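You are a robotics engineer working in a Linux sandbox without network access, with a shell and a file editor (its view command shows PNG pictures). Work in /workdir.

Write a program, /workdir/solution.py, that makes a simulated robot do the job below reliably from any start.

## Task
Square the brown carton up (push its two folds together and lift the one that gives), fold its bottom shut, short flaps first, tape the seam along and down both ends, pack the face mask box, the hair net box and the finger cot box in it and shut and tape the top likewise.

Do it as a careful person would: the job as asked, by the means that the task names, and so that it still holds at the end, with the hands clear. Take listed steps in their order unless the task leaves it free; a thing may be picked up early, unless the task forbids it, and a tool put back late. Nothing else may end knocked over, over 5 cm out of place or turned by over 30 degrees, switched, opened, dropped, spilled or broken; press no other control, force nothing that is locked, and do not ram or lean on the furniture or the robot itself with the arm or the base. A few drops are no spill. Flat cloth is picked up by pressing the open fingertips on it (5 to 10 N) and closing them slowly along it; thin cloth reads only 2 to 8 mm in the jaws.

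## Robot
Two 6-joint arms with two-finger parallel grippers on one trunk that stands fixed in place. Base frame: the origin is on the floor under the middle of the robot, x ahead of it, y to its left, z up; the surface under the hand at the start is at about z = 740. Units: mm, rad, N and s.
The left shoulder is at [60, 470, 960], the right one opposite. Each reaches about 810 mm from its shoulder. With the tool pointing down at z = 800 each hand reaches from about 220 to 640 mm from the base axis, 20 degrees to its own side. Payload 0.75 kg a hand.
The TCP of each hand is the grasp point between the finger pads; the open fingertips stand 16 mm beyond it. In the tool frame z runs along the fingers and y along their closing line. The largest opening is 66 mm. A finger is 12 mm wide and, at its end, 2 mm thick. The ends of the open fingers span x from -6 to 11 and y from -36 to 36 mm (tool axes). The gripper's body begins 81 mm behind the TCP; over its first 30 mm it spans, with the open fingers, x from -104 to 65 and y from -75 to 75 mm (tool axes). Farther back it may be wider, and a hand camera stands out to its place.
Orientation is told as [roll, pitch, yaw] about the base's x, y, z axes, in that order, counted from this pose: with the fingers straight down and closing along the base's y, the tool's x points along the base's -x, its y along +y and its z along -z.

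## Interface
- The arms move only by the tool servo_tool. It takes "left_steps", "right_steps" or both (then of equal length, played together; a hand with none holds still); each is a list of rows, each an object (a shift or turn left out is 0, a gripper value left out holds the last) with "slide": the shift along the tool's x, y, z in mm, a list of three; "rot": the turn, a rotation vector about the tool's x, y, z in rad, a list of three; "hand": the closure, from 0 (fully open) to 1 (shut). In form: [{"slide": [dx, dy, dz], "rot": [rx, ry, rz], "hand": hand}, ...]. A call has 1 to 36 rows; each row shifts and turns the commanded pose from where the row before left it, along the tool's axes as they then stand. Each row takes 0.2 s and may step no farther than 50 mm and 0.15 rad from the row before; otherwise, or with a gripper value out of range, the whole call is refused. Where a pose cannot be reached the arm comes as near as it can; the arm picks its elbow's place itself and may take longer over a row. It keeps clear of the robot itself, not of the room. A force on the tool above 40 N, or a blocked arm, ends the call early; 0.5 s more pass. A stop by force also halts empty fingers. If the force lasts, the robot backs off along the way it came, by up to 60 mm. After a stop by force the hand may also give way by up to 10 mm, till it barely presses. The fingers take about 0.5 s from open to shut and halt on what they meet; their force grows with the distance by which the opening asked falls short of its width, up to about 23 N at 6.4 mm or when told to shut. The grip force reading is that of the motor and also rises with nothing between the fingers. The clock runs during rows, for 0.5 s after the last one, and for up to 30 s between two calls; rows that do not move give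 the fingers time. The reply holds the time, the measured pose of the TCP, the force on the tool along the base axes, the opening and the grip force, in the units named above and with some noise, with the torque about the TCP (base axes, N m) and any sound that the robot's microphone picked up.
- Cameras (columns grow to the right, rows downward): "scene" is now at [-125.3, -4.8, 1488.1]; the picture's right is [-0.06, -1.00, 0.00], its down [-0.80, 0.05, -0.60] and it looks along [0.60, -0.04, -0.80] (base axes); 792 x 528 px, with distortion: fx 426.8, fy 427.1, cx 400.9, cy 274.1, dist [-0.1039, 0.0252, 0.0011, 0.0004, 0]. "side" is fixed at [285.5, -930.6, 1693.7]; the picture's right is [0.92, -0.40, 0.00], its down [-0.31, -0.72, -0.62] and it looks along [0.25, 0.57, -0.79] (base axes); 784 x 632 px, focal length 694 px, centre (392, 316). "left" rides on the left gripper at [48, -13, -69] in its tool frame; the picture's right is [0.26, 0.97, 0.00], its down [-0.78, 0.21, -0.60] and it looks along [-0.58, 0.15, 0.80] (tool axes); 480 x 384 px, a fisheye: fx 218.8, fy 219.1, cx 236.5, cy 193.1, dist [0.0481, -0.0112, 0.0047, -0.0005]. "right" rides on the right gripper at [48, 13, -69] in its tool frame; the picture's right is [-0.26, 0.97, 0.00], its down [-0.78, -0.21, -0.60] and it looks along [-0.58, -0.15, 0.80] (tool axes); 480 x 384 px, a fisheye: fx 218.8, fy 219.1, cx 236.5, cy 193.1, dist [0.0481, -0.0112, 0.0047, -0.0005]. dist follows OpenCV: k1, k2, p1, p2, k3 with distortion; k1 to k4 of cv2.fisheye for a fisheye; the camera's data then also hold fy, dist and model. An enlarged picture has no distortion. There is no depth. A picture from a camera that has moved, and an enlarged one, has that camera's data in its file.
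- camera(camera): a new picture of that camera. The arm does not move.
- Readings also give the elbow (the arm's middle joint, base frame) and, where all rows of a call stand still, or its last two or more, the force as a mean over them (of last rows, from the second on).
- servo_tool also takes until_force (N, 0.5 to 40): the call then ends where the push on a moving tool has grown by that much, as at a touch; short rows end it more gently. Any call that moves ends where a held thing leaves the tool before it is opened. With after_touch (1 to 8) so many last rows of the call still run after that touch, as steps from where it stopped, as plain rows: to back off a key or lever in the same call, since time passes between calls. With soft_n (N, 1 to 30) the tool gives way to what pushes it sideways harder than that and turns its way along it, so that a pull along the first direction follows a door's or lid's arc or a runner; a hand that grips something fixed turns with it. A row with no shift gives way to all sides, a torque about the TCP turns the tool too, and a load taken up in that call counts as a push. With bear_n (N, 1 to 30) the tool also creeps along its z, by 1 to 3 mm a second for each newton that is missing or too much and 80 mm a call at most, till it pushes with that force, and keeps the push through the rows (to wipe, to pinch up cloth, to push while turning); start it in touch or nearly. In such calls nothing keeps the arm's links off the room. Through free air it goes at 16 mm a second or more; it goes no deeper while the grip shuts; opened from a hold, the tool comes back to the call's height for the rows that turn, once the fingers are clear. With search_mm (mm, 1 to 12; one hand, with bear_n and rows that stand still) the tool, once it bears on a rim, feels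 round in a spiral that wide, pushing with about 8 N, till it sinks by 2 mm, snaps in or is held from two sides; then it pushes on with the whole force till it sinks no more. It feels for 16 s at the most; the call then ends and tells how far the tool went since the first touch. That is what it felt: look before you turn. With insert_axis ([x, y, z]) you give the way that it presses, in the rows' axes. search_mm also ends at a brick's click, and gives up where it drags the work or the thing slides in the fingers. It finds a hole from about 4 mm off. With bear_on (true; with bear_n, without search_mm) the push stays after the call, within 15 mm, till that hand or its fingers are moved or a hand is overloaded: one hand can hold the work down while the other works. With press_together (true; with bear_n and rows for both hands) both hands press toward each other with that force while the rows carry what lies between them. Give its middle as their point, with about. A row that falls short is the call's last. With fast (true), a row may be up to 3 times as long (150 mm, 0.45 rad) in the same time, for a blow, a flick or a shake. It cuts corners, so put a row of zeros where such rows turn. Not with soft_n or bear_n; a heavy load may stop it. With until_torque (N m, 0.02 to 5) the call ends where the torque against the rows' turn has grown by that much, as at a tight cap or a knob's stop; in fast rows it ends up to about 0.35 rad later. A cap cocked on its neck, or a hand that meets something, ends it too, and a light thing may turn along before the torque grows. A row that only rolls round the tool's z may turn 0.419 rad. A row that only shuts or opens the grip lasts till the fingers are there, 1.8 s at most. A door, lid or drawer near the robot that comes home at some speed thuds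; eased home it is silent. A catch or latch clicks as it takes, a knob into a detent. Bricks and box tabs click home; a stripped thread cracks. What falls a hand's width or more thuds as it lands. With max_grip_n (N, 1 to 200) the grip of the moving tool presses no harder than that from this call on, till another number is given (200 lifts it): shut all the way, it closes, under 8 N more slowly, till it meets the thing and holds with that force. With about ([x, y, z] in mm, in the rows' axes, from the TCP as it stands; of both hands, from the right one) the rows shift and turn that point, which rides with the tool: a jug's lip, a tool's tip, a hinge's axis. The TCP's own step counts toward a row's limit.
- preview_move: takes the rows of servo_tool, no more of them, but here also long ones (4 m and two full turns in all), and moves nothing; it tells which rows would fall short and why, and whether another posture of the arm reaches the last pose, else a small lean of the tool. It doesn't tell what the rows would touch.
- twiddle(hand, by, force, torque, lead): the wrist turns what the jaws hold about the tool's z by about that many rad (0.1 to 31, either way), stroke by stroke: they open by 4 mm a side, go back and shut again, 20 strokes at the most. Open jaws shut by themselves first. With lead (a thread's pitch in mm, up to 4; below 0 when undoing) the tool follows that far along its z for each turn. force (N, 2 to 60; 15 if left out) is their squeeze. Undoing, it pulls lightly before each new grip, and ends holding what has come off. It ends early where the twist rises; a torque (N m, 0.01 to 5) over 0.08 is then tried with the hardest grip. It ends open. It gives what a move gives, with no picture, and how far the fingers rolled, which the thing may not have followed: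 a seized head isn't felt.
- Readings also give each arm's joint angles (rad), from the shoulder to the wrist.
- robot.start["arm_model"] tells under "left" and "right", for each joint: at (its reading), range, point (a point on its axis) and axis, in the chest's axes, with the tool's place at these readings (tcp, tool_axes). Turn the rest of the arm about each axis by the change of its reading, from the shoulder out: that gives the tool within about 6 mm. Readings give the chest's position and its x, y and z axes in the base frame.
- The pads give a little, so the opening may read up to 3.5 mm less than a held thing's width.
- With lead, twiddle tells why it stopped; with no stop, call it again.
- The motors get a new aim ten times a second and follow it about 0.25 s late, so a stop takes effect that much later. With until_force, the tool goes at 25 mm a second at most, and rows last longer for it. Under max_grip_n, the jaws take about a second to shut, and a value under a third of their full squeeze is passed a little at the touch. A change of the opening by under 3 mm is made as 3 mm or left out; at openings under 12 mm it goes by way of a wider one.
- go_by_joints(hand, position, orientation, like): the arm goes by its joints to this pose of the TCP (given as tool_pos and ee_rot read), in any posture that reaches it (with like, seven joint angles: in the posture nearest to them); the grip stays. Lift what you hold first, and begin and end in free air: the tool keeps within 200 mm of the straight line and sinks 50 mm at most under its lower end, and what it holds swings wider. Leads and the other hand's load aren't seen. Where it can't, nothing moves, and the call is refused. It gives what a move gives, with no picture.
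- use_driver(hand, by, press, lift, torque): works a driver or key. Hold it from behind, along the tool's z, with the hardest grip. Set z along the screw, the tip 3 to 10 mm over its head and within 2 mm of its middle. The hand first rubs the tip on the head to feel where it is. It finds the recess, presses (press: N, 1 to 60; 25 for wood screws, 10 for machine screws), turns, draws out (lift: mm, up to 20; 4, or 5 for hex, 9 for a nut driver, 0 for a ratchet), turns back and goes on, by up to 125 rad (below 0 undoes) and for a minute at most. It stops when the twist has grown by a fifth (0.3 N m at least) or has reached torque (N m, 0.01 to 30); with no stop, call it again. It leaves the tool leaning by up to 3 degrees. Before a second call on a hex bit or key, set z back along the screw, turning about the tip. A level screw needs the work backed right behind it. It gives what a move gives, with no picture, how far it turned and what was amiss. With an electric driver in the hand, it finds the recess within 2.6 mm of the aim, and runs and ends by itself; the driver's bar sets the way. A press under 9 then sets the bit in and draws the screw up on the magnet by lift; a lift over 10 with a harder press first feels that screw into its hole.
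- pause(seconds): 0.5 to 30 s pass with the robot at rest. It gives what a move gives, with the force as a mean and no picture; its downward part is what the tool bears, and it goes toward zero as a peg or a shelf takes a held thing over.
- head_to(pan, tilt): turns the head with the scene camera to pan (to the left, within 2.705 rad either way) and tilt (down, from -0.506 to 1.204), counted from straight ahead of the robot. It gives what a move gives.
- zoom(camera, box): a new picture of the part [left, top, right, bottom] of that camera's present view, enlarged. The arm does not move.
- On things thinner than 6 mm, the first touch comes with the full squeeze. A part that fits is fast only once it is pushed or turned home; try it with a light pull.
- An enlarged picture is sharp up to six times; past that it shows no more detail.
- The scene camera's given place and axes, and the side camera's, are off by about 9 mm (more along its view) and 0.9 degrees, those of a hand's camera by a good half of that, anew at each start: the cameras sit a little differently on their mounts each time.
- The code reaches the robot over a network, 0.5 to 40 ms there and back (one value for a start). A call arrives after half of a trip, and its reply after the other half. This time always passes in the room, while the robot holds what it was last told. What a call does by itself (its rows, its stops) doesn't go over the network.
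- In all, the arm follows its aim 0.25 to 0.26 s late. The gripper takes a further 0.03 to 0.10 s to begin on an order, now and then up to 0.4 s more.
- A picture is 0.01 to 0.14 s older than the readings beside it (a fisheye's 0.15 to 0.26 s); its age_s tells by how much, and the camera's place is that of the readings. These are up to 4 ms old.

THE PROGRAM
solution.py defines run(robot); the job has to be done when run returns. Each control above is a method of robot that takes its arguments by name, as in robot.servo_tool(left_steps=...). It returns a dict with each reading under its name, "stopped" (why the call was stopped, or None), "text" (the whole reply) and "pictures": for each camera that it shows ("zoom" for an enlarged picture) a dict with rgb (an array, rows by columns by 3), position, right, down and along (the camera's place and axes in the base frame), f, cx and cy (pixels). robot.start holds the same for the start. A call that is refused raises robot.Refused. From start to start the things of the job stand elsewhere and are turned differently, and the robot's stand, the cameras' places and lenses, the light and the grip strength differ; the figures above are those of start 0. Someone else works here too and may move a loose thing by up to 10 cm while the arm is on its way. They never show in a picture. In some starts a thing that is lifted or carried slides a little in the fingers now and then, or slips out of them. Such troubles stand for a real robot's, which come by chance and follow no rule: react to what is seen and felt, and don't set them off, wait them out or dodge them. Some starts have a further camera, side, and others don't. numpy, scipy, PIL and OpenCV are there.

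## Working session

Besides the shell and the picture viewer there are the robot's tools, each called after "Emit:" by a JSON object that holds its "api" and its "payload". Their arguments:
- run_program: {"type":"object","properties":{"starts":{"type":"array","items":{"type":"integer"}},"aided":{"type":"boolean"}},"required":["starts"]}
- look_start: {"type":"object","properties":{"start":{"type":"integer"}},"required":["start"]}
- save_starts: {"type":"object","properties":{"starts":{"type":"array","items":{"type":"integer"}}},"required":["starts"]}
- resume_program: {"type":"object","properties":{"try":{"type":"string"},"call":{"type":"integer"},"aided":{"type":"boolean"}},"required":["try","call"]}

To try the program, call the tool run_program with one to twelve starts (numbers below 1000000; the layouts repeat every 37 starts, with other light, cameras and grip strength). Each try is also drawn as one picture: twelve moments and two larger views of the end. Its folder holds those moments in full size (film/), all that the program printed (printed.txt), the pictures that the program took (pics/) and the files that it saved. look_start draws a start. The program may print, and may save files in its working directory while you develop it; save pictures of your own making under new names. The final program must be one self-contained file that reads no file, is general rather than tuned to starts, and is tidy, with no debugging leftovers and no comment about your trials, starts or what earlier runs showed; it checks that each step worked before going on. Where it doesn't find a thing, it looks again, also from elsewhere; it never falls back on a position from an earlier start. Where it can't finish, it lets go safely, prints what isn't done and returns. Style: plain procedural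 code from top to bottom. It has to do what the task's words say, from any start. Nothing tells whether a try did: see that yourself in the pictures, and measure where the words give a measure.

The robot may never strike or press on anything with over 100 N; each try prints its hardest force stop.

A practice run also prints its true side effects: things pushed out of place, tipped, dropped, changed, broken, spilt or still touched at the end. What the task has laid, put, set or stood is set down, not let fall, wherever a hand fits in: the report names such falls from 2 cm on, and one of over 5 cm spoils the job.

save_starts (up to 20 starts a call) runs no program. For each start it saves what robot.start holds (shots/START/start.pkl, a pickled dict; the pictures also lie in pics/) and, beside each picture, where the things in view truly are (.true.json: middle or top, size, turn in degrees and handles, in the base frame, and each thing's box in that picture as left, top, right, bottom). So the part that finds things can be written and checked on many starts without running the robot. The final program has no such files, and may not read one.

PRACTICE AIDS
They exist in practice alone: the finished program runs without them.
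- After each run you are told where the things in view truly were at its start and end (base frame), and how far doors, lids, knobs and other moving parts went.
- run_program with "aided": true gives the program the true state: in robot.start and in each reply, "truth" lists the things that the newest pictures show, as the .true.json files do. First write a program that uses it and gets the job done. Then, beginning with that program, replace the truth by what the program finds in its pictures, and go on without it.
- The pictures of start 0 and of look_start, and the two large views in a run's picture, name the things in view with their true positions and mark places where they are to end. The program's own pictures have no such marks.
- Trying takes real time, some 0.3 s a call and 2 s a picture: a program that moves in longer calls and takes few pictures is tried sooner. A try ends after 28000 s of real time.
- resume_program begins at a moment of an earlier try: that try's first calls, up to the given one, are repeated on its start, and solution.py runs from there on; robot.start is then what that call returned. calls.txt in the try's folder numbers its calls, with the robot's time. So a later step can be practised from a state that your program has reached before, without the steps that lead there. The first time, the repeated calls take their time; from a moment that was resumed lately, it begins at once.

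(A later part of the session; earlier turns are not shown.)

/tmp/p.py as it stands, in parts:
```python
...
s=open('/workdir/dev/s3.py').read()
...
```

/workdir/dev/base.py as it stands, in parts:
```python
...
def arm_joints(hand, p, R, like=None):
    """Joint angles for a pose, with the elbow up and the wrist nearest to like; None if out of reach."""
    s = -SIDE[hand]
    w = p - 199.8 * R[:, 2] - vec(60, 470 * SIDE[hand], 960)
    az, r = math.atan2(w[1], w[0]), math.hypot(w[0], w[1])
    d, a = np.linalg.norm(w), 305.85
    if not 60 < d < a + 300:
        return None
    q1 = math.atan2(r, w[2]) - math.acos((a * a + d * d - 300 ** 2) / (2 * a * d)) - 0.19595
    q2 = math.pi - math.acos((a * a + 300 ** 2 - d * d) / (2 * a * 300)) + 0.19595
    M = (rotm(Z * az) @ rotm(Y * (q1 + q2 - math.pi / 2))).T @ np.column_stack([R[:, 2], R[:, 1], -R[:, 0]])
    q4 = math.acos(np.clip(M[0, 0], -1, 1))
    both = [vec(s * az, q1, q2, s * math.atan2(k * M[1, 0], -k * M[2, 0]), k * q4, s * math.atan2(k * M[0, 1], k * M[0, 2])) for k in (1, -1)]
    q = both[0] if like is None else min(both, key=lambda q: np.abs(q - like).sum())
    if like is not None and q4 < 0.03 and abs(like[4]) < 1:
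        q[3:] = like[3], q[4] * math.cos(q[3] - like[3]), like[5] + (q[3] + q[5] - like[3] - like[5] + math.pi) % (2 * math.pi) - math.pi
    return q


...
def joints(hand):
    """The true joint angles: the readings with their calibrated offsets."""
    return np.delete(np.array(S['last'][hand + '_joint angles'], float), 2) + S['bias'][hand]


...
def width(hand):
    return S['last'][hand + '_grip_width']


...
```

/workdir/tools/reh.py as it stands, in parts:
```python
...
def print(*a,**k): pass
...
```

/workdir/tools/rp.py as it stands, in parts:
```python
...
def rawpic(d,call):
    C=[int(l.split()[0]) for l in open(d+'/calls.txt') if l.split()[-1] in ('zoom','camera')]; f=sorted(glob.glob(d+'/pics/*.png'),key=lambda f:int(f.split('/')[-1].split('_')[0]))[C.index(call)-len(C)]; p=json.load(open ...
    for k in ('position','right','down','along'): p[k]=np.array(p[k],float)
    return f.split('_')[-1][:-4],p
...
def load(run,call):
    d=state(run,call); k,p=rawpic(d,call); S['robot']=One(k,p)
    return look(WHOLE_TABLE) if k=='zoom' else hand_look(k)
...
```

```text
truly, at the start (base frame, mm): brown carton middle [429.0, -123.0, 742.0], turned -78.0 degrees; face mask box middle [440.0, 201.0, 765.0], turned 90.0 degrees; brown carton inside top [386.0, -133.0, 828.0], turned -78.0 degrees; hair net box middle [528.0, 201.0, 763.0], turned 90.0 degrees; finger cot box middle [614.0, 200.0, 761.0], turned 90.0 degrees; brown carton left bottom flap middle [334.0, -108.0, 749.0], turned to 0.0 degrees (shut 90.0, open 0.0); brown carton front bottom flap middle [338.0, -143.0, 742.0], turned to 0.0 degrees (shut 90.0, open 0.0); brown carton left wall middle [422.0, -89.0, 749.0], turned to 2.0 degrees (shut 90.0, open 0.0); order tray middle [528.0,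 201.0, 745.0], turned 90.0 degrees; brown carton left top flap middle [510.0, -70.0, 749.0], turned to 0.0 degrees (shut 90.0, open 0.0); brown carton back bottom flap middle [374.0, -309.0, 752.0], turned to 0.0 degrees (shut 90.0, open 0.0); brown carton front top flap middle [521.0, -103.0, 742.0], turned to 0.0 degrees (shut 90.0, open 0.0); brown carton back wall middle [466.0, -289.0, 752.0], turned to 178.0 degrees (shut 90.0, open 0.0); brown carton right bottom flap middle [385.0, -343.0, 745.0], turned to -0.0 degrees (shut 90.0, open 0.0); brown carton back top flap middle [557.0, -269.0, 752.0], turned to 0.0 degrees (shut 90.0, open 0.0); brown carton right top flap middle [561.0, -304.0, 745.0], turned to -0.0 degrees (shut 90.0, open 0.0)
truly, at the end (base frame, mm): brown carton middle [451.0, -158.0, 792.0], turned -68.0 degrees; face mask box middle [353.0, -141.0, 768.0], turned 111.0 degrees; brown carton inside top [370.0, -190.0, 748.0], turned -68.0 degrees; hair net box middle [354.0, -141.0, 808.0], turned 111.0 degrees; finger cot box middle [393.0, -246.0, 764.0], turned -69.0 degrees; red tape gun middle [429.0, -488.0, 769.0], turned 10.0 degrees; brown carton right top flap middle [399.0, -267.0, 839.0], turned to 89.9 degrees (shut 90.0, open 0.0); brown carton right wall middle [416.0, -306.0, 792.0], turned to 87.7 degrees (shut 90.0, open 0.0); brown carton back top flap middle [332.0, -212.0, 843.0], turned to 90.2 degrees (shut 90.0, open 0.0); brown carton back wall middle [292.0, -228.0, 792.0], turned to 92.3 degrees (shut 90.0, open 0.0); brown carton right bottom flap middle [399.0, -267.0, 745.0], turned to 89.7 degrees (shut 90.0, open 0.0)
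truly, parts that move: brown carton left bottom flap turns from 90 (shut) to 0 (open) degrees: 0 at the start, 0 to 100.7 on the way, 89.7 at the end; brown carton front bottom flap turns from 90 (shut) to 0 (open) degrees: 0 at the start, -1.4 to 90.3 on the way, 90 at the end; brown carton left wall turns from 90 (shut) to 0 (open) degrees: 2 at the start, 2 to 115 on the way, 87.7 at the end; brown carton left top flap turns from 90 (shut) to 0 (open) degrees: 0 at the start, 0 to 97 on the way, 89.9 at the end; brown carton back bottom flap turns from 90 (shut) to 0 (open) degrees: 0 at the start, -1.4 to 90.3 on the way, 90 at the end; brown carton front top flap turns from 90 (shut) to 0 (open) degrees: 0 at the start, -1.7 to 90.3 on the way, 90.2 at the end; brown carton back wall turns from 90 (shut) to 0 (open) degrees: 178 at the start, 65 to 178 on the way, 92.3 at the end; brown carton right bottom flap turns from 90 (shut) to 0 (open) degrees: -0 at the start, -0 to 114.9 on the way, 89.7 at the end
The carton is packed and taped shut.

start 66: the program ran to its end; ended at 1164 s after 728 calls; force stops 0; side effects: none; picture: runs/092_start66/film.png
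truly, at the start (base frame, mm): brown carton middle [345.0, -56.0, 742.0], turned -102.0 degrees; face mask box middle [245.0, 227.0, 765.0], turned 91.0 degrees; brown carton inside top [301.0, -47.0, 828.0], turned -102.0 degrees; hair net box middle [333.0, 229.0, 763.0], turned 91.0 degrees; finger cot box middle [419.0, 230.0, 761.0], turned 91.0 degrees; order tray middle [333.0, 229.0, 745.0], turned 91.0 degrees; brown carton left wall middle [352.0, -22.0, 749.0], turned to 2.0 degrees (shut 90.0, open 0.0); brown carton left top flap middle [440.0, -40.0, 749.0], turned to 0.0 degrees (shut 90.0, open 0.0); brown carton left bottom flap middle [264.0, -4.0, 749.0], turned to 0.0 degrees (shut 90.0, open 0.0); brown carton front top flap middle [437.0, -75.0, 742.0], turned to 0.0 degrees (shut 90.0, open 0.0); brown carton front bottom flap middle [253.0, -37.0, 742.0], turned to 0.0 degrees (shut 90.0, open 0.0); brown carton back wall middle [311.0, -223.0, 752.0], turned to 178.0 degrees (shut 90.0, open 0.0); brown carton back top flap middle [403.0, -241.0, 752.0], turned to 0.0 degrees (shut 90.0, open 0.0); brown carton back bottom flap middle [219.0, -204.0, 752.0], turned to 0.0 degrees (shut 90.0, open 0.0)
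truly, at the end (base frame, mm): brown carton middle [450.0, -168.0, 792.0], turned -70.0 degrees; face mask box middle [356.0, -152.0, 768.0], turned -71.0 degrees; brown carton inside top [368.0, -197.0, 748.0], turned -70.0 degrees; hair net box middle [357.0, -151.0, 808.0], turned 108.0 degrees; finger cot box middle [392.0, -257.0, 764.0], turned -72.0 degrees; red tape gun middle [363.0, -511.0, 769.0], turned -24.0 degrees; brown carton right top flap middle [394.0, -275.0, 839.0], turned to 89.9 degrees (shut 90.0, open 0.0); brown carton right wall middle [410.0, -315.0, 792.0], turned to 87.7 degrees (shut 90.0, open 0.0); brown carton back top flap middle [330.0, -218.0, 843.0], turned to 90.2 degrees (shut 90.0, open 0.0); brown carton back wall middle [289.0, -232.0, 792.0], turned to 92.3 degrees (shut 90.0, open 0.0)
truly, parts that move: brown carton left wall turns from 90 (shut) to 0 (open) degrees: 2 at the start, 2 to 116.4 on the way, 87.7 at the end; brown carton left top flap turns from 90 (shut) to 0 (open) degrees: 0 at the start, 0 to 94 on the way, 89.9 at the end; brown carton left bottom flap turns from 90 (shut) to 0 (open) degrees: 0 at the start, 0 to 99.9 on the way, 89.7 at the end; brown carton front top flap turns from 90 (shut) to 0 (open) degrees: 0 at the start, -1.1 to 90.3 on the way, 90.2 at the end; brown carton front bottom flap turns from 90 (shut) to 0 (open) degrees: 0 at the start, -1.3 to 90.3 on the way, 90 at the end; brown carton back wall turns from 90 (shut) to 0 (open) degrees: 178 at the start, 63.6 to 178 on the way, 92.3 at the end; brown carton back top flap turns from 90 (shut) to 0 (open) degrees: 0 at the start, -0.6 to 90.3 on the way, 90.2 at the end; brown carton back bottom flap turns from 90 (shut)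 to 0 (open) degrees: 0 at the start, -1 to 90.3 on the way, 90 at the end
The carton is packed and taped shut.

start 67: the program ran to its end; ended at 1257 s after 785 calls; force stops 1, the hardest at 43 N; side effects: none; picture: runs/092_start67/film.png
truly, at the start (base frame, mm): brown carton middle [357.0, -63.0, 742.0], turned -87.0 degrees; face mask box middle [477.0, 194.0, 765.0], turned 120.0 degrees; brown carton inside top [312.0, -65.0, 828.0], turned -87.0 degrees; hair net box middle [553.0, 238.0, 763.0], turned 120.0 degrees; finger cot box middle [628.0, 281.0, 761.0], turned 120.0 degrees; brown carton left bottom flap middle [265.0, -32.0, 749.0], turned to 0.0 degrees (shut 90.0, open 0.0); brown carton front bottom flap middle [263.0, -67.0, 742.0], turned to 0.0 degrees (shut 90.0, open 0.0); brown carton left wall middle [355.0, -28.0, 749.0], turned to 2.0 degrees (shut 90.0, open 0.0); order tray middle [553.0, 238.0, 745.0], turned 120.0 degrees; brown carton back bottom flap middle [270.0, -237.0, 752.0], turned to 0.0 degrees (shut 90.0, open 0.0); brown carton back wall middle [364.0, -233.0, 752.0], turned to 178.0 degrees (shut 90.0, open 0.0); brown carton left top flap middle [445.0, -24.0, 749.0], turned to 0.0 degrees (shut 90.0, open 0.0); brown carton front top flap middle [450.0, -59.0, 742.0], turned to 0.0 degrees (shut 90.0, open 0.0); brown carton back top flap middle [458.0, -229.0, 752.0], turned to 0.0 degrees (shut 90.0, open 0.0)
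truly, at the end (base frame, mm): brown carton middle [446.0, -163.0, 792.0], turned -69.0 degrees; face mask box middle [348.0, -148.0, 768.0], turned 112.0 degrees; brown carton inside top [365.0, -194.0, 748.0], turned -69.0 degrees; hair net box middle [347.0, -146.0, 808.0], turned 111.0 degrees; finger cot box middle [387.0, -254.0, 764.0], turned -69.0 degrees; red tape gun middle [393.0, -457.0, 769.0], turned -4.0 degrees; brown carton right top flap middle [392.0, -271.0, 839.0], turned to 89.9 degrees (shut 90.0, open 0.0); brown carton right wall middle [409.0, -311.0, 792.0], turned to 87.7 degrees (shut 90.0, open 0.0); brown carton back top flap middle [326.0, -216.0, 843.0], turned to 90.2 degrees (shut 90.0, open 0.0); brown carton back wall middle [286.0, -231.0, 792.0], turned to 92.3 degrees (shut 90.0, open 0.0)
truly, parts that move: brown carton left bottom flap turns from 90 (shut) to 0 (open) degrees: 0 at the start, 0 to 100.7 on the way, 89.7 at the end; brown carton front bottom flap turns from 90 (shut) to 0 (open) degrees: 0 at the start, -1.5 to 90.3 on the way, 90 at the end; brown carton left wall turns from 90 (shut) to 0 (open) degrees: 2 at the start, 2 to 116.2 on the way, 87.7 at the end; brown carton back bottom flap turns from 90 (shut) to 0 (open) degrees: 0 at the start, -1.5 to 90.3 on the way, 90 at the end; brown carton back wall turns from 90 (shut) to 0 (open) degrees: 178 at the start, 63.8 to 178 on the way, 92.3 at the end; brown carton left top flap turns from 90 (shut) to 0 (open) degrees: 0 at the start, 0 to 96.2 on the way, 89.9 at the end; brown carton front top flap turns from 90 (shut) to 0 (open) degrees: 0 at the start, -0.9 to 90.3 on the way, 90.2 at the end; brown carton back top flap turns from 90 (shut)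 to 0 (open) degrees: 0 at the start, -1 to 90.3 on the way, 90.2 at the end
Once more, because a move was stopped: stopped in row 4 (left hand): the force on the tool passed its limit at 43 N (the readings are from after the stop); the commanded pose is now the measured one
The carton is packed and taped shut.

start 69: the program ran to its end; ended at 1229 s after 750 calls; force stops 0; side effects: none; picture: runs/092_start69/film.png
truly, at the start (base frame, mm): brown carton middle [336.0, -182.0, 742.0], turned -100.0 degrees; face mask box middle [532.0, 84.0, 765.0], turned -98.0 degrees; brown carton inside top [292.0, -174.0, 828.0], turned -100.0 degrees; hair net box middle [445.0, 96.0, 763.0], turned -98.0 degrees; finger cot box middle [360.0, 108.0, 761.0], turned -98.0 degrees; brown carton left wall middle [342.0, -148.0, 749.0], turned to 2.0 degrees (shut 90.0, open 0.0); brown carton left top flap middle [431.0, -164.0, 749.0], turned to 0.0 degrees (shut 90.0, open 0.0); brown carton front top flap middle [428.0, -199.0, 742.0], turned to 0.0 degrees (shut 90.0, open 0.0); brown carton left bottom flap middle [254.0, -131.0, 749.0], turned to 0.0 degrees (shut 90.0, open 0.0); brown carton back wall middle [305.0, -349.0, 752.0], turned to 178.0 degrees (shut 90.0, open 0.0); brown carton front bottom flap middle [244.0, -165.0, 742.0], turned to 0.0 degrees (shut 90.0, open 0.0); brown carton back top flap middle [397.0, -366.0, 752.0], turned to 0.0 degrees (shut 90.0, open 0.0); order tray middle [445.0, 96.0, 745.0], turned -98.0 degrees; brown carton back bottom flap middle [213.0, -332.0, 752.0], turned to 0.0 degrees (shut 90.0, open 0.0); red tape gun middle [350.0, -552.0, 769.0], turned -6.0 degrees
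truly, at the end (base frame, mm): brown carton middle [453.0, -197.0, 792.0], turned -69.0 degrees; face mask box middle [355.0, -178.0, 768.0], turned -69.0 degrees; brown carton inside top [372.0, -228.0, 748.0], turned -69.0 degrees; hair net box middle [356.0, -178.0, 808.0], turned -69.0 degrees; finger cot box middle [396.0, -287.0, 764.0], turned 111.0 degrees; red tape gun middle [342.0, -552.0, 769.0], turned -7.0 degrees; brown carton right top flap middle [399.0, -305.0, 839.0], turned to 89.9 degrees (shut 90.0, open 0.0); brown carton right wall middle [416.0, -345.0, 792.0], turned to 87.7 degrees (shut 90.0, open 0.0); brown carton back top flap middle [333.0, -249.0, 843.0], turned to 90.1 degrees (shut 90.0, open 0.0); brown carton back wall middle [293.0, -264.0, 792.0], turned to 92.3 degrees (shut 90.0, open 0.0); brown carton front top flap middle [413.0, -212.0, 843.0], turned to 90.2 degrees (shut 90.0, open 0.0)
truly, parts that move: brown carton left wall turns from 90 (shut) to 0 (open) degrees: 2 at the start, 2 to 115.3 on the way, 87.7 at the end; brown carton left top flap turns from 90 (shut) to 0 (open) degrees: 0 at the start, 0 to 95.5 on the way, 89.9 at the end; brown carton front top flap turns from 90 (shut) to 0 (open) degrees: 0 at the start, -1.9 to 90.3 on the way, 90.2 at the end; brown carton left bottom flap turns from 90 (shut) to 0 (open) degrees: 0 at the start, 0 to 99.1 on the way, 89.7 at the end; brown carton back wall turns from 90 (shut) to 0 (open) degrees: 178 at the start, 64.7 to 178 on the way, 92.3 at the end; brown carton front bottom flap turns from 90 (shut) to 0 (open) degrees: 0 at the start, -1.5 to 90.3 on the way, 90 at the end; brown carton back top flap turns from 90 (shut) to 0 (open) degrees: 0 at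 the start, -0.7 to 90.3 on the way, 90.1 at the end; brown carton back bottom flap turns from 90 (shut) to 0 (open) degrees: 0 at the start, -1.7 to 90.3 on the way, 90 at the end
The carton is packed and taped shut.

start 70: the program ran to its end; ended at 763 s after 474 calls; force stops 0; side effects: none; picture: runs/092_start70/film.png
truly, at the start (base frame, mm): face mask box middle [591.0, 75.0, 765.0], turned -90.0 degrees; brown carton inside top [458.0, -185.0, 828.0], turned -90.0 degrees; hair net box middle [503.0, 75.0, 763.0], turned -90.0 degrees; finger cot box middle [417.0, 75.0, 761.0], turned -90.0 degrees; brown carton front bottom flap middle [409.0, -185.0, 742.0], turned to 0.0 degrees (shut 90.0, open 0.0); brown carton back bottom flap middle [409.0, -355.0, 752.0], turned to 0.0 degrees (shut 90.0, open 0.0); brown carton left bottom flap middle [413.0, -150.0, 749.0], turned to 0.0 degrees (shut 90.0, open 0.0); brown carton back wall middle [503.0, -355.0, 752.0], turned to 178.0 degrees (shut 90.0, open 0.0); brown carton left wall middle [503.0, -150.0, 749.0], turned to 2.0 degrees (shut 90.0, open 0.0); brown carton right bottom flap middle [413.0, -390.0, 745.0], turned to -0.0 degrees (shut 90.0, open 0.0); brown carton right wall middle [503.0, -390.0, 745.0], turned to 2.0 degrees (shut 90.0, open 0.0); brown carton front top flap middle [597.0, -185.0, 742.0], turned to 0.0 degrees (shut 90.0, open 0.0); brown carton left top flap middle [593.0, -150.0, 749.0], turned to 0.0 degrees (shut 90.0, open 0.0); brown carton back top flap middle [597.0, -355.0, 752.0], turned to 0.0 degrees (shut 90.0, open 0.0); brown carton right top flap middle [593.0, -390.0, 745.0], turned to -0.0 degrees (shut 90.0, open 0.0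); order tray middle [503.0, 75.0, 745.0], turned -90.0 degrees
truly, at the end (base frame, mm): brown carton middle [442.0, -156.0, 792.0], turned -68.0 degrees; face mask box middle [591.0, 75.0, 765.0], turned -90.0 degrees; brown carton inside top [362.0, -189.0, 748.0], turned -68.0 degrees; hair net box middle [503.0, 75.0, 763.0], turned -90.0 degrees; finger cot box middle [417.0, 75.0, 761.0], turned -90.0 degrees; brown carton left wall middle [316.0, -79.0, 792.0], turned to 87.7 degrees (shut 90.0, open 0.0); brown carton left top flap middle [317.0, -80.0, 882.0], turned to 1.3 degrees (shut 90.0, open 0.0); brown carton left bottom flap middle [334.0, -118.0, 746.0], turned to 89.9 degrees (shut 90.0, open 0.0); brown carton front bottom flap middle [402.0, -172.0, 742.0], turned to 90.2 degrees (shut 90.0, open 0.0); brown carton back wall middle [284.0, -228.0, 792.0], turned to 92.3 degrees (shut 90.0, open 0.0); brown carton back bottom flap middle [324.0, -211.0, 742.0], turned to 90.2 degrees (shut 90.0, open 0.0); brown carton front top flap middle [441.0, -156.0, 886.0], turned to 1.0 degrees (shut 90.0, open 0.0); brown carton back top flap middle [284.0, -228.0, 886.0], turned to 0.4 degrees (shut 90.0, open 0.0); brown carton right bottom flap middle [392.0, -265.0, 746.0], turned to 89.9 degrees (shut 90.0, open 0.0); order tray middle [503.0, 75.0, 745.0], turned -90.0 degrees; brown carton right wall middle [410.0, -304.0, 792.0], turned to 87.7 degrees (shut 90.0, open 0.0)
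truly, parts that move: brown carton front bottom flap turns from 90 (shut) to 0 (open) degrees: 0 at the start, -1.8 to 90.3 on the way, 90.2 at the end; brown carton back bottom flap turns from 90 (shut) to 0 (open) degrees: 0 at the start, -0.7 to 90.3 on the way, 90.2 at the end; brown carton left bottom flap turns from 90 (shut) to 0 (open) degrees: 0 at the start, 0 to 103.9 on the way, 89.9 at the end; brown carton back wall turns from 90 (shut) to 0 (open) degrees: 178 at the start, 63.2 to 178 on the way, 92.3 at the end; brown carton left wall turns from 90 (shut) to 0 (open) degrees: 2 at the start, 2 to 116.8 on the way, 87.7 at the end; brown carton right bottom flap turns from 90 (shut) to 0 (open) degrees: -0 at the start, -0 to 113.2 on the way, 89.9 at the end; brown carton right wall turns from 90 (shut) to 0 (open) degrees: 2 at the start, 2 to 116.8 on the way, 87.7 at the end; brown carton front top flap turns from 90 (shut) to 0 (open) degrees: 0 at the start, -0.4 to 2.6 on the way, 1 at the end
Once more, because the left arm fell short
Once more, because the left arm fell short
Once more, because the left arm fell short
Once more, because the left arm fell short
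Once more, because the left arm fell short
Stopped, because the left arm fell short
The left hand is not clear: the left arm fell short
Not done: packing the face mask box, packing the hair net box, packing the finger cot box, folding its top shut, taping its top, taking the hands away

start 71: the program ran to its end; ended at 1185 s after 713 calls; force stops 0; side effects: none; picture: runs/092_start71/film.png
truly, at the start (base frame, mm): brown carton middle [376.0, -173.0, 742.0], turned -91.0 degrees; face mask box middle [592.0, 65.0, 765.0], turned -86.0 degrees; brown carton inside top [331.0, -172.0, 828.0], turned -91.0 degrees; hair net box middle [504.0, 59.0, 763.0], turned -86.0 degrees; finger cot box middle [419.0, 54.0, 761.0], turned -86.0 degrees; brown carton left wall middle [377.0, -138.0, 749.0], turned to 2.0 degrees (shut 90.0, open 0.0); brown carton back wall middle [371.0, -343.0, 752.0], turned to 178.0 degrees (shut 90.0, open 0.0); brown carton front bottom flap middle [282.0, -171.0, 742.0], turned to 0.0 degrees (shut 90.0, open 0.0); brown carton left bottom flap middle [287.0, -136.0, 749.0], turned to 0.0 degrees (shut 90.0, open 0.0); brown carton back bottom flap middle [278.0, -341.0, 752.0], turned to 0.0 degrees (shut 90.0, open 0.0); order tray middle [504.0, 59.0, 745.0], turned -86.0 degrees; brown carton front top flap middle [470.0, -176.0, 742.0], turned to 0.0 degrees (shut 90.0, open 0.0); brown carton left top flap middle [467.0, -140.0, 749.0], turned to 0.0 degrees (shut 90.0, open 0.0); brown carton back top flap middle [465.0, -346.0, 752.0], turned to 0.0 degrees (shut 90.0, open 0.0)
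truly, at the end (base frame, mm): brown carton middle [450.0, -178.0, 792.0], turned -70.0 degrees; face mask box middle [354.0, -159.0, 768.0], turned -69.0 degrees; brown carton inside top [369.0, -208.0, 748.0], turned -70.0 degrees; hair net box middle [353.0, -156.0, 808.0], turned -70.0 degrees; finger cot box middle [394.0, -268.0, 764.0], turned 111.0 degrees; red tape gun middle [381.0, -565.0, 769.0], turned -22.0 degrees; brown carton right top flap middle [396.0, -285.0, 839.0], turned to 89.9 degrees (shut 90.0, open 0.0); brown carton right wall middle [412.0, -325.0, 792.0], turned to 87.7 degrees (shut 90.0, open 0.0); brown carton back top flap middle [330.0, -229.0, 843.0], turned to 90.2 degrees (shut 90.0, open 0.0); brown carton back wall middle [290.0, -244.0, 792.0], turned to 92.3 degrees (shut 90.0, open 0.0); brown carton front top flap middle [410.0, -193.0, 843.0], turned to 90.2 degrees (shut 90.0, open 0.0)
truly, parts that move: brown carton left wall turns from 90 (shut) to 0 (open) degrees: 2 at the start, 2 to 116.1 on the way, 87.7 at the end; brown carton back wall turns from 90 (shut) to 0 (open) degrees: 178 at the start, 63.9 to 178 on the way, 92.3 at the end; brown carton front bottom flap turns from 90 (shut) to 0 (open) degrees: 0 at the start, -1.5 to 90.3 on the way, 90 at the end; brown carton left bottom flap turns from 90 (shut) to 0 (open) degrees: 0 at the start, 0 to 99.3 on the way, 89.7 at the end; brown carton back bottom flap turns from 90 (shut) to 0 (open) degrees: 0 at the start, -2.3 to 90.3 on the way, 90 at the end; brown carton front top flap turns from 90 (shut) to 0 (open) degrees: 0 at the start, -2.1 to 90.3 on the way, 90.2 at the end; brown carton left top flap turns from 90 (shut) to 0 (open) degrees: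 0 at the start, 0 to 96.7 on the way, 89.9 at the end; brown carton back top flap turns from 90 (shut) to 0 (open) degrees: 0 at the start, -0.8 to 90.3 on the way, 90.2 at the end
The carton is packed and taped shut.
```

```bash
cd /workdir; for s in 59 70; do echo == $s; sed -n '/MARK 6/,$p' runs/092_start$s/notes.txt | cut -c1-200 | head -40; done; cat tools/log.py
```

```text
== 59
388 MARK 6
REACH 395 left (row 1: the arm would meet the robot's body; short by 15.0 mm and 0.0
395 AGAIN a move was refused: it found no way there; nothing moved
395 AGAIN a move was refused: it found no way there; nothing moved
395 AGAIN a move was refused: it found no way there; nothing moved
395 AGAIN a move was refused: it found no way there; nothing moved
395 AGAIN a move was refused: it found no way there; nothing moved
395 FAILED a move was refused: it found no way there; nothing moved
REACH 397 left (row 1: the arm would meet the robot's body; short by 12.0 mm and 0.0
== 70
451 MARK 6
REACH 458 left (row 1: the arm would meet the robot's body; short by 15.0 mm and 0.0
REACH 460 left (row 1: the arm would meet the robot's body; short by 21.0 mm and 0.0
460 AGAIN the left arm fell short
REACH 462 left (row 1: the arm would meet the robot's body; short by 19.0 mm and 0.0
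462 AGAIN the left arm fell short
REACH 464 left (row 1: the arm would meet the robot's body; short by 20.0 mm and 0.0
464 AGAIN the left arm fell short
REACH 466 left (row 1: the arm would meet the robot's body; short by 20.0 mm and 0.0
466 AGAIN the left arm fell short
REACH 468 left (row 1: the arm would meet the robot's body; short by 20.0 mm and 0.0
468 AGAIN the left arm fell short
REACH 470 left (row 1: the arm would meet the robot's body; short by 22.0 mm and 0.0
470 FAILED the left arm fell short
REACH 472 left (row 1: the arm would meet the robot's body; short by 7.0 mm and 0.0 r
REACH 474 left (row 1: the arm would meet the robot's body; short by 22.0 mm and 0.0
"""log.py RUN [first] : per call time, forces, carton angles"""
import sys,pickle,glob,numpy as np
run=glob.glob('/workdir/runs/'+sys.argv[1]+'*')[0]; first=int(sys.argv[2]) if len(sys.argv)>2 else 0; last=int(sys.argv[3]) if len(sys.argv)>3 else 9999
for l in pickle.load(open(run+'/log.pkl','rb')):
    r=l[0]; n=pickle.loads(l[2])['n']
    if not first<=n<=last or 'left_tool_pos' not in r: continue
    t={x['name'].replace('brown carton ',''):x for x in r.get('truth',[])}
    f=lambda end:'/'.join('%.0f'%t['%s %s flap'%(k,end)]['now'] if '%s %s flap'%(k,end) in t else '-' for k in('left','right','front','back'))
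    i=lambda v:','.join('%.0f'%x for x in v)
    print(n,r.get('t'),'L',i(r['left_tool_pos']),'F',i(r['left_wrist_force']),'R',i(r['right_tool_pos']),'F',i(r['right_wrist_force']),'sh',t.get('left wall',t.get('right wall',{})).get('now'),'B',f('bottom'),'T',f('top'))
```

```bash
cd /workdir && grep -h 'REACH\|STOP\|AGAIN' runs/092_start{55,60,61,62,64,65,66,67,69,71}/notes.txt | cut -c1-180; grep -c REACH runs/092*/notes.txt
```

```text
STOP 490 stopped in row 6 (left hand): the held thing left the tool; the commanded pose is now the measured one
490 AGAIN a move was stopped: stopped in row 6 (left hand): the held thing left the tool; the commanded pose is now the measured one
509 AGAIN the hair net box was missed
REACH 728 right (row 7: the arm would meet the robot's body; short by 5.0 mm and 0.0 r
REACH 416 left (row 3: the arm would meet the robot's body; short by 8.0 mm and 0.0 r
STOP 177 stopped in row 4 (left hand): the force on the tool passed its limit at 43 N (the readings are from after the stop); the commanded pose is now the measured one
177 AGAIN a move was stopped: stopped in row 4 (left hand): the force on the tool passed its limit at 43 N (the readings are from after the stop); the commanded pose is now the mea
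runs/092_start55/notes.txt:0
runs/092_start59/notes.txt:3
runs/092_start60/notes.txt:0
runs/092_start61/notes.txt:0
runs/092_start62/notes.txt:1
runs/092_start64/notes.txt:0
runs/092_start65/notes.txt:0
runs/092_start66/notes.txt:1
runs/092_start67/notes.txt:0
runs/092_start69/notes.txt:0
runs/092_start70/notes.txt:10
runs/092_start71/notes.txt:0
```

```bash
cd /workdir && cat > tools/jl.py <<'E'
"""jl.py RUN first last hand: joints per call"""
import sys,pickle,glob,numpy as np
np.set_printoptions(suppress=True,precision=2,linewidth=200)
run=glob.glob('/workdir/runs/'+sys.argv[1]+'*')[0]; a,b,h=int(sys.argv[2]),int(sys.argv[3]),sys.argv[4]
C={int(l.split()[0]):l.split()[-1] for l in open(run+'/calls.txt')}
for l in pickle.load(open(run+'/log.pkl','rb')):
    r=l[0]; s=pickle.loads(l[2]); n=s['n']
    if a<=n<=b and 'left_tool_pos' in r:
        print(n,C.get(n),'q',np.delete(r[h+'_joint angles'],2),'aim',s['q'][h],'p',np.round(r[h+'_tool_pos']),'F',np.round(r[h+'_wrist_force']),'w',r[h+'_grip_width'],[x[x.find('(row'):][:200] for x in r['text'].split('\n') if 'out of reach' in x] or '')
E
python3 tools/jl.py 092_start59 386 398 left; python3 tools/jl.py 092_start70 449 462 left; python3 tools/jl.py 092_start66 412 419 left;  python3 tools/jl.py 092_start62 726 730 right
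```

```text
386 servo_tool q [ 1.17  0.84  1.85 -0.03 -0.98  0.01] aim [ 1.15  0.85  1.85  0.01 -0.98 -0.01] p [287. -76. 818.] F [-5. 12.  4.] w 0.0 
387 servo_tool q [ 1.17  0.84  1.86 -0.03 -0.99  0.01] aim [ 1.15  0.84  1.86  0.01 -0.99 -0.01] p [286. -73. 816.] F [ 2. -2. -2.] w 0.0 
388 servo_tool q [ 1.17  0.83  1.9  -0.03 -1.    0.01] aim [ 1.15  0.68  2.02  0.02 -0.99 -0.01] p [282. -64. 813.] F [ 2. -4. -5.] w 0.0 ["(row 2: the arm would meet the robot's body; short by 9.0 mm and 0.0 rad)"]
389 servo_tool q [ 1.17  0.83  1.9  -0.03 -1.    0.01] aim [ 1.15  0.68  2.02  0.02 -0.99 -0.01] p [282. -64. 814.] F [ 2. -3. -4.] w 0.0 
390 servo_tool q [ 1.17  0.83  1.9  -0.03 -1.    0.01] aim [ 1.15  0.68  2.02  0.02 -0.99 -0.01] p [282. -64. 814.] F [ 1. -4. -5.] w 0.0 
391 go_by_joints q [ 1.17  0.83  1.9  -0.03 -1.    0.01] aim [ 1.15  0.68  2.02  0.02 -0.99 -0.01] p [282. -64. 814.] F [ 2. -4. -4.] w 0.0 
392 servo_tool q [ 1.17  0.82  1.91 -0.03 -1.01  0.01] aim [ 1.15  0.68  2.02  0.02 -0.99 -0.01] p [282. -64. 815.] F [ 1. -2. -3.] w 0.0 
393 go_by_joints q [ 1.17  0.82  1.91 -0.03 -1.01  0.01] aim [ 1.15  0.68  2.02  0.02 -0.99 -0.01] p [282. -64. 815.] F [ 1. -2. -4.] w 0.0 
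394 servo_tool q [ 1.17  0.82  1.91 -0.03 -1.01  0.01] aim [ 1.15  0.68  2.02  0.02 -0.99 -0.01] p [282. -64. 815.] F [ 2. -4. -4.] w 65.8 
395 servo_tool q [ 1.17  0.82  1.91 -0.03 -1.01  0.01] aim [ 1.15  0.57  2.26  0.02 -1.12 -0.01] p [282. -64. 815.] F [ 2. -2. -3.] w 65.8 ["(row 1: the arm would meet the robot's body; short by 15.0 mm and 0.0 rad)"]
396 servo_tool q [ 1.17  0.82  1.91 -0.03 -1.01  0.01] aim [ 1.15  0.57  2.26  0.02 -1.12 -0.01] p [282. -64. 816.] F [ 2. -4. -4.] w 65.8 
397 servo_tool q [ 1.17  0.82  1.91 -0.03 -1.01  0.01] aim [ 1.15  0.49  2.48  0.02 -1.25 -0.  ] p [282. -63. 816.] F [ 2. -4. -4.] w 65.8 ["(row 1: the arm would meet the robot's body; short by 12.0 mm and 0.0 rad)"]
449 servo_tool q [ 1.17  0.84  1.85 -0.04 -0.99 -0.02] aim [ 1.15  0.85  1.85  0.01 -0.98 -0.01] p [286. -75. 816.] F [-5. 14.  4.] w 0.0 
450 servo_tool q [ 1.17  0.84  1.87 -0.04 -1.01 -0.02] aim [ 1.15  0.84  1.86  0.01 -0.99 -0.01] p [284. -73. 815.] F [ 1. -3. -1.] w 0.0 
451 servo_tool q [ 1.17  0.84  1.89 -0.04 -1.   -0.02] aim [ 1.15  0.68  2.02  0.02 -0.99 -0.01] p [282. -67. 810.] F [ 2. -3. -5.] w 0.0 ["(row 1: the arm would meet the robot's body; short by 5.0 mm and 0.0 rad)"]
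452 servo_tool q [ 1.17  0.84  1.89 -0.04 -1.01 -0.02] aim [ 1.15  0.68  2.02  0.02 -0.99 -0.01] p [282. -67. 810.] F [ 2. -4. -5.] w 0.0 
453 servo_tool q [ 1.17  0.84  1.89 -0.04 -1.01 -0.02] aim [ 1.15  0.68  2.02  0.02 -0.99 -0.01] p [282. -67. 810.] F [ 3. -3. -5.] w 0.0 
454 go_by_joints q [ 1.17  0.84  1.89 -0.04 -1.01 -0.02] aim [ 1.15  0.68  2.02  0.02 -0.99 -0.01] p [282. -67. 810.] F [ 1. -3. -4.] w 0.0 
455 servo_tool q [ 1.17  0.84  1.89 -0.04 -1.01 -0.02] aim [ 1.15  0.68  2.02  0.02 -0.99 -0.01] p [282. -67. 811.] F [ 1. -2. -4.] w 0.0 
456 go_by_joints q [ 1.17  0.84  1.89 -0.04 -1.01 -0.02] aim [ 1.15  0.68  2.02  0.02 -0.99 -0.01] p [282. -67. 812.] F [ 1. -2. -4.] w 0.0 
457 servo_tool q [ 1.17  0.84  1.89 -0.04 -1.01 -0.02] aim [ 1.15  0.68  2.02  0.02 -0.99 -0.01] p [282. -67. 812.] F [ 1. -2. -2.] w 65.9 
458 servo_tool q [ 1.17  0.84  1.89 -0.04 -1.01 -0.02] aim [ 1.15  0.57  2.26  0.02 -1.12 -0.01] p [282. -67. 812.] F [ 1. -1. -2.] w 65.9 ["(row 1: the arm would meet the robot's body; short by 15.0 mm and 0.0 rad)"]
459 go_by_joints q [ 1.17  0.84  1.89 -0.04 -1.01 -0.02] aim [ 1.15  0.57  2.26  0.02 -1.12 -0.01] p [282. -67. 812.] F [-0.  0. -2.] w 65.9 
460 servo_tool q [ 1.17  0.84  1.89 -0.04 -1.01 -0.02] aim [ 0.63  0.4   1.99  0.01 -0.17 -0.01] p [282. -67. 812.] F [-0.  2. -1.] w 65.9 ["(row 1: the arm would meet the robot's body; short by 21.0 mm and 0.0 rad)"]
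461 go_by_joints q [ 1.17  0.84  1.89 -0.04 -1.01 -0.02] aim [ 1.14  0.83  1.88  0.02 -1.   -0.01] p [282. -67. 812.] F [-1.  0. -1.] w 65.9 
462 servo_tool q [ 1.17  0.84  1.89 -0.04 -1.01 -0.02] aim [ 0.63  0.4   1.99  0.01 -0.17 -0.01] p [282. -67. 812.] F [ 0. -2. -2.] w 65.9 ["(row 1: the arm would meet the robot's body; short by 19.0 mm and 0.0 rad)"]
412 servo_tool q [ 1.13  0.74  1.57 -0.25  1.7   2.9 ] aim [ 1.16  0.74  1.57 -0.32  1.68  2.84] p [240. 203. 814.] F [0. 0. 3.] w 66.0 
413 servo_tool q [ 1.13  0.74  1.58 -0.25  1.7   2.9 ] aim [ 1.16  0.74  1.57 -0.32  1.68  2.84] p [239. 204. 814.] F [ 2. -2.  0.] w 66.0 
414 servo_tool q [ 1.13  0.74  1.58 -0.25  1.7   2.9 ] aim [ 1.16  0.74  1.57 -0.32  1.68  2.84] p [238. 204. 815.] F [ 0. -0. -0.] w 66.0 
415 servo_tool q [ 1.13  0.74  1.58 -0.25  1.7   2.89] aim [ 1.16  0.74  1.57 -0.32  1.68  2.84] p [238. 204. 815.] F [-2.  1. -1.] w 66.0 
416 servo_tool q [ 1.13  0.78  1.57 -0.25  1.67  2.9 ] aim [ 1.16  0.85  1.55 -0.32  1.61  2.87] p [239. 203. 800.] F [-3.  7.  6.] w 66.0 ["(row 3: the arm would meet the robot's body; short by 8.0 mm and 0.0 rad)"]
417 servo_tool q [ 1.13  0.78  1.56 -0.25  1.67  2.9 ] aim [ 1.16  0.85  1.55 -0.32  1.61  2.87] p [240. 201. 797.] F [-4. 11. 15.] w 66.0 
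418 servo_tool q [ 1.12  0.8   1.55 -0.25  1.63  2.93] aim [ 1.16  0.85  1.55 -0.32  1.61  2.87] p [245. 199. 785.] F [-3.  5.  3.] w 66.0 
419 servo_tool q [ 1.12  0.81  1.55 -0.24  1.63  2.93] aim [ 1.16  0.85  1.55 -0.32  1.61  2.87] p [244. 198. 785.] F [-2.  4.  3.] w 66.0 
726 servo_tool q [-0.27  0.07  2.55  0.09  0.43 -0.6 ] aim [-0.28  0.06  2.54  0.12  0.45 -0.58] p [ 302. -529.  796.] F [-3. -0.  1.] w 21.8 
727 servo_tool q [-0.25  0.18  2.52  0.    0.42 -0.5 ] aim [-0.26  0.18  2.51  0.04  0.43 -0.48] p [ 298. -530.  773.] F [-7. -1. 12.] w 21.8 
728 servo_tool q [-0.19  0.03  2.76  0.06  0.28 -0.49] aim [-0.21  0.02  2.77  0.13  0.27 -0.52] p [ 243. -502.  776.] F [ 4. -2. -2.] w 21.8 ["(row 7: the arm would meet the robot's body; short by 5.0 mm and 0.0 rad)"]
729 servo_tool q [-0.19  0.03  2.76  0.09  0.28 -0.53] aim [-0.21  0.02  2.77  0.13  0.27 -0.52] p [ 242. -500.  776.] F [ 3.  1. -3.] w 55.9 
730 servo_tool q [-0.2  -0.41  2.69  0.01  0.79 -0.45] aim [-0.23 -0.42  2.69  0.05  0.8  -0.45] p [ 234. -505.  865.] F [-0.  1. -2.] w 55.9 
```

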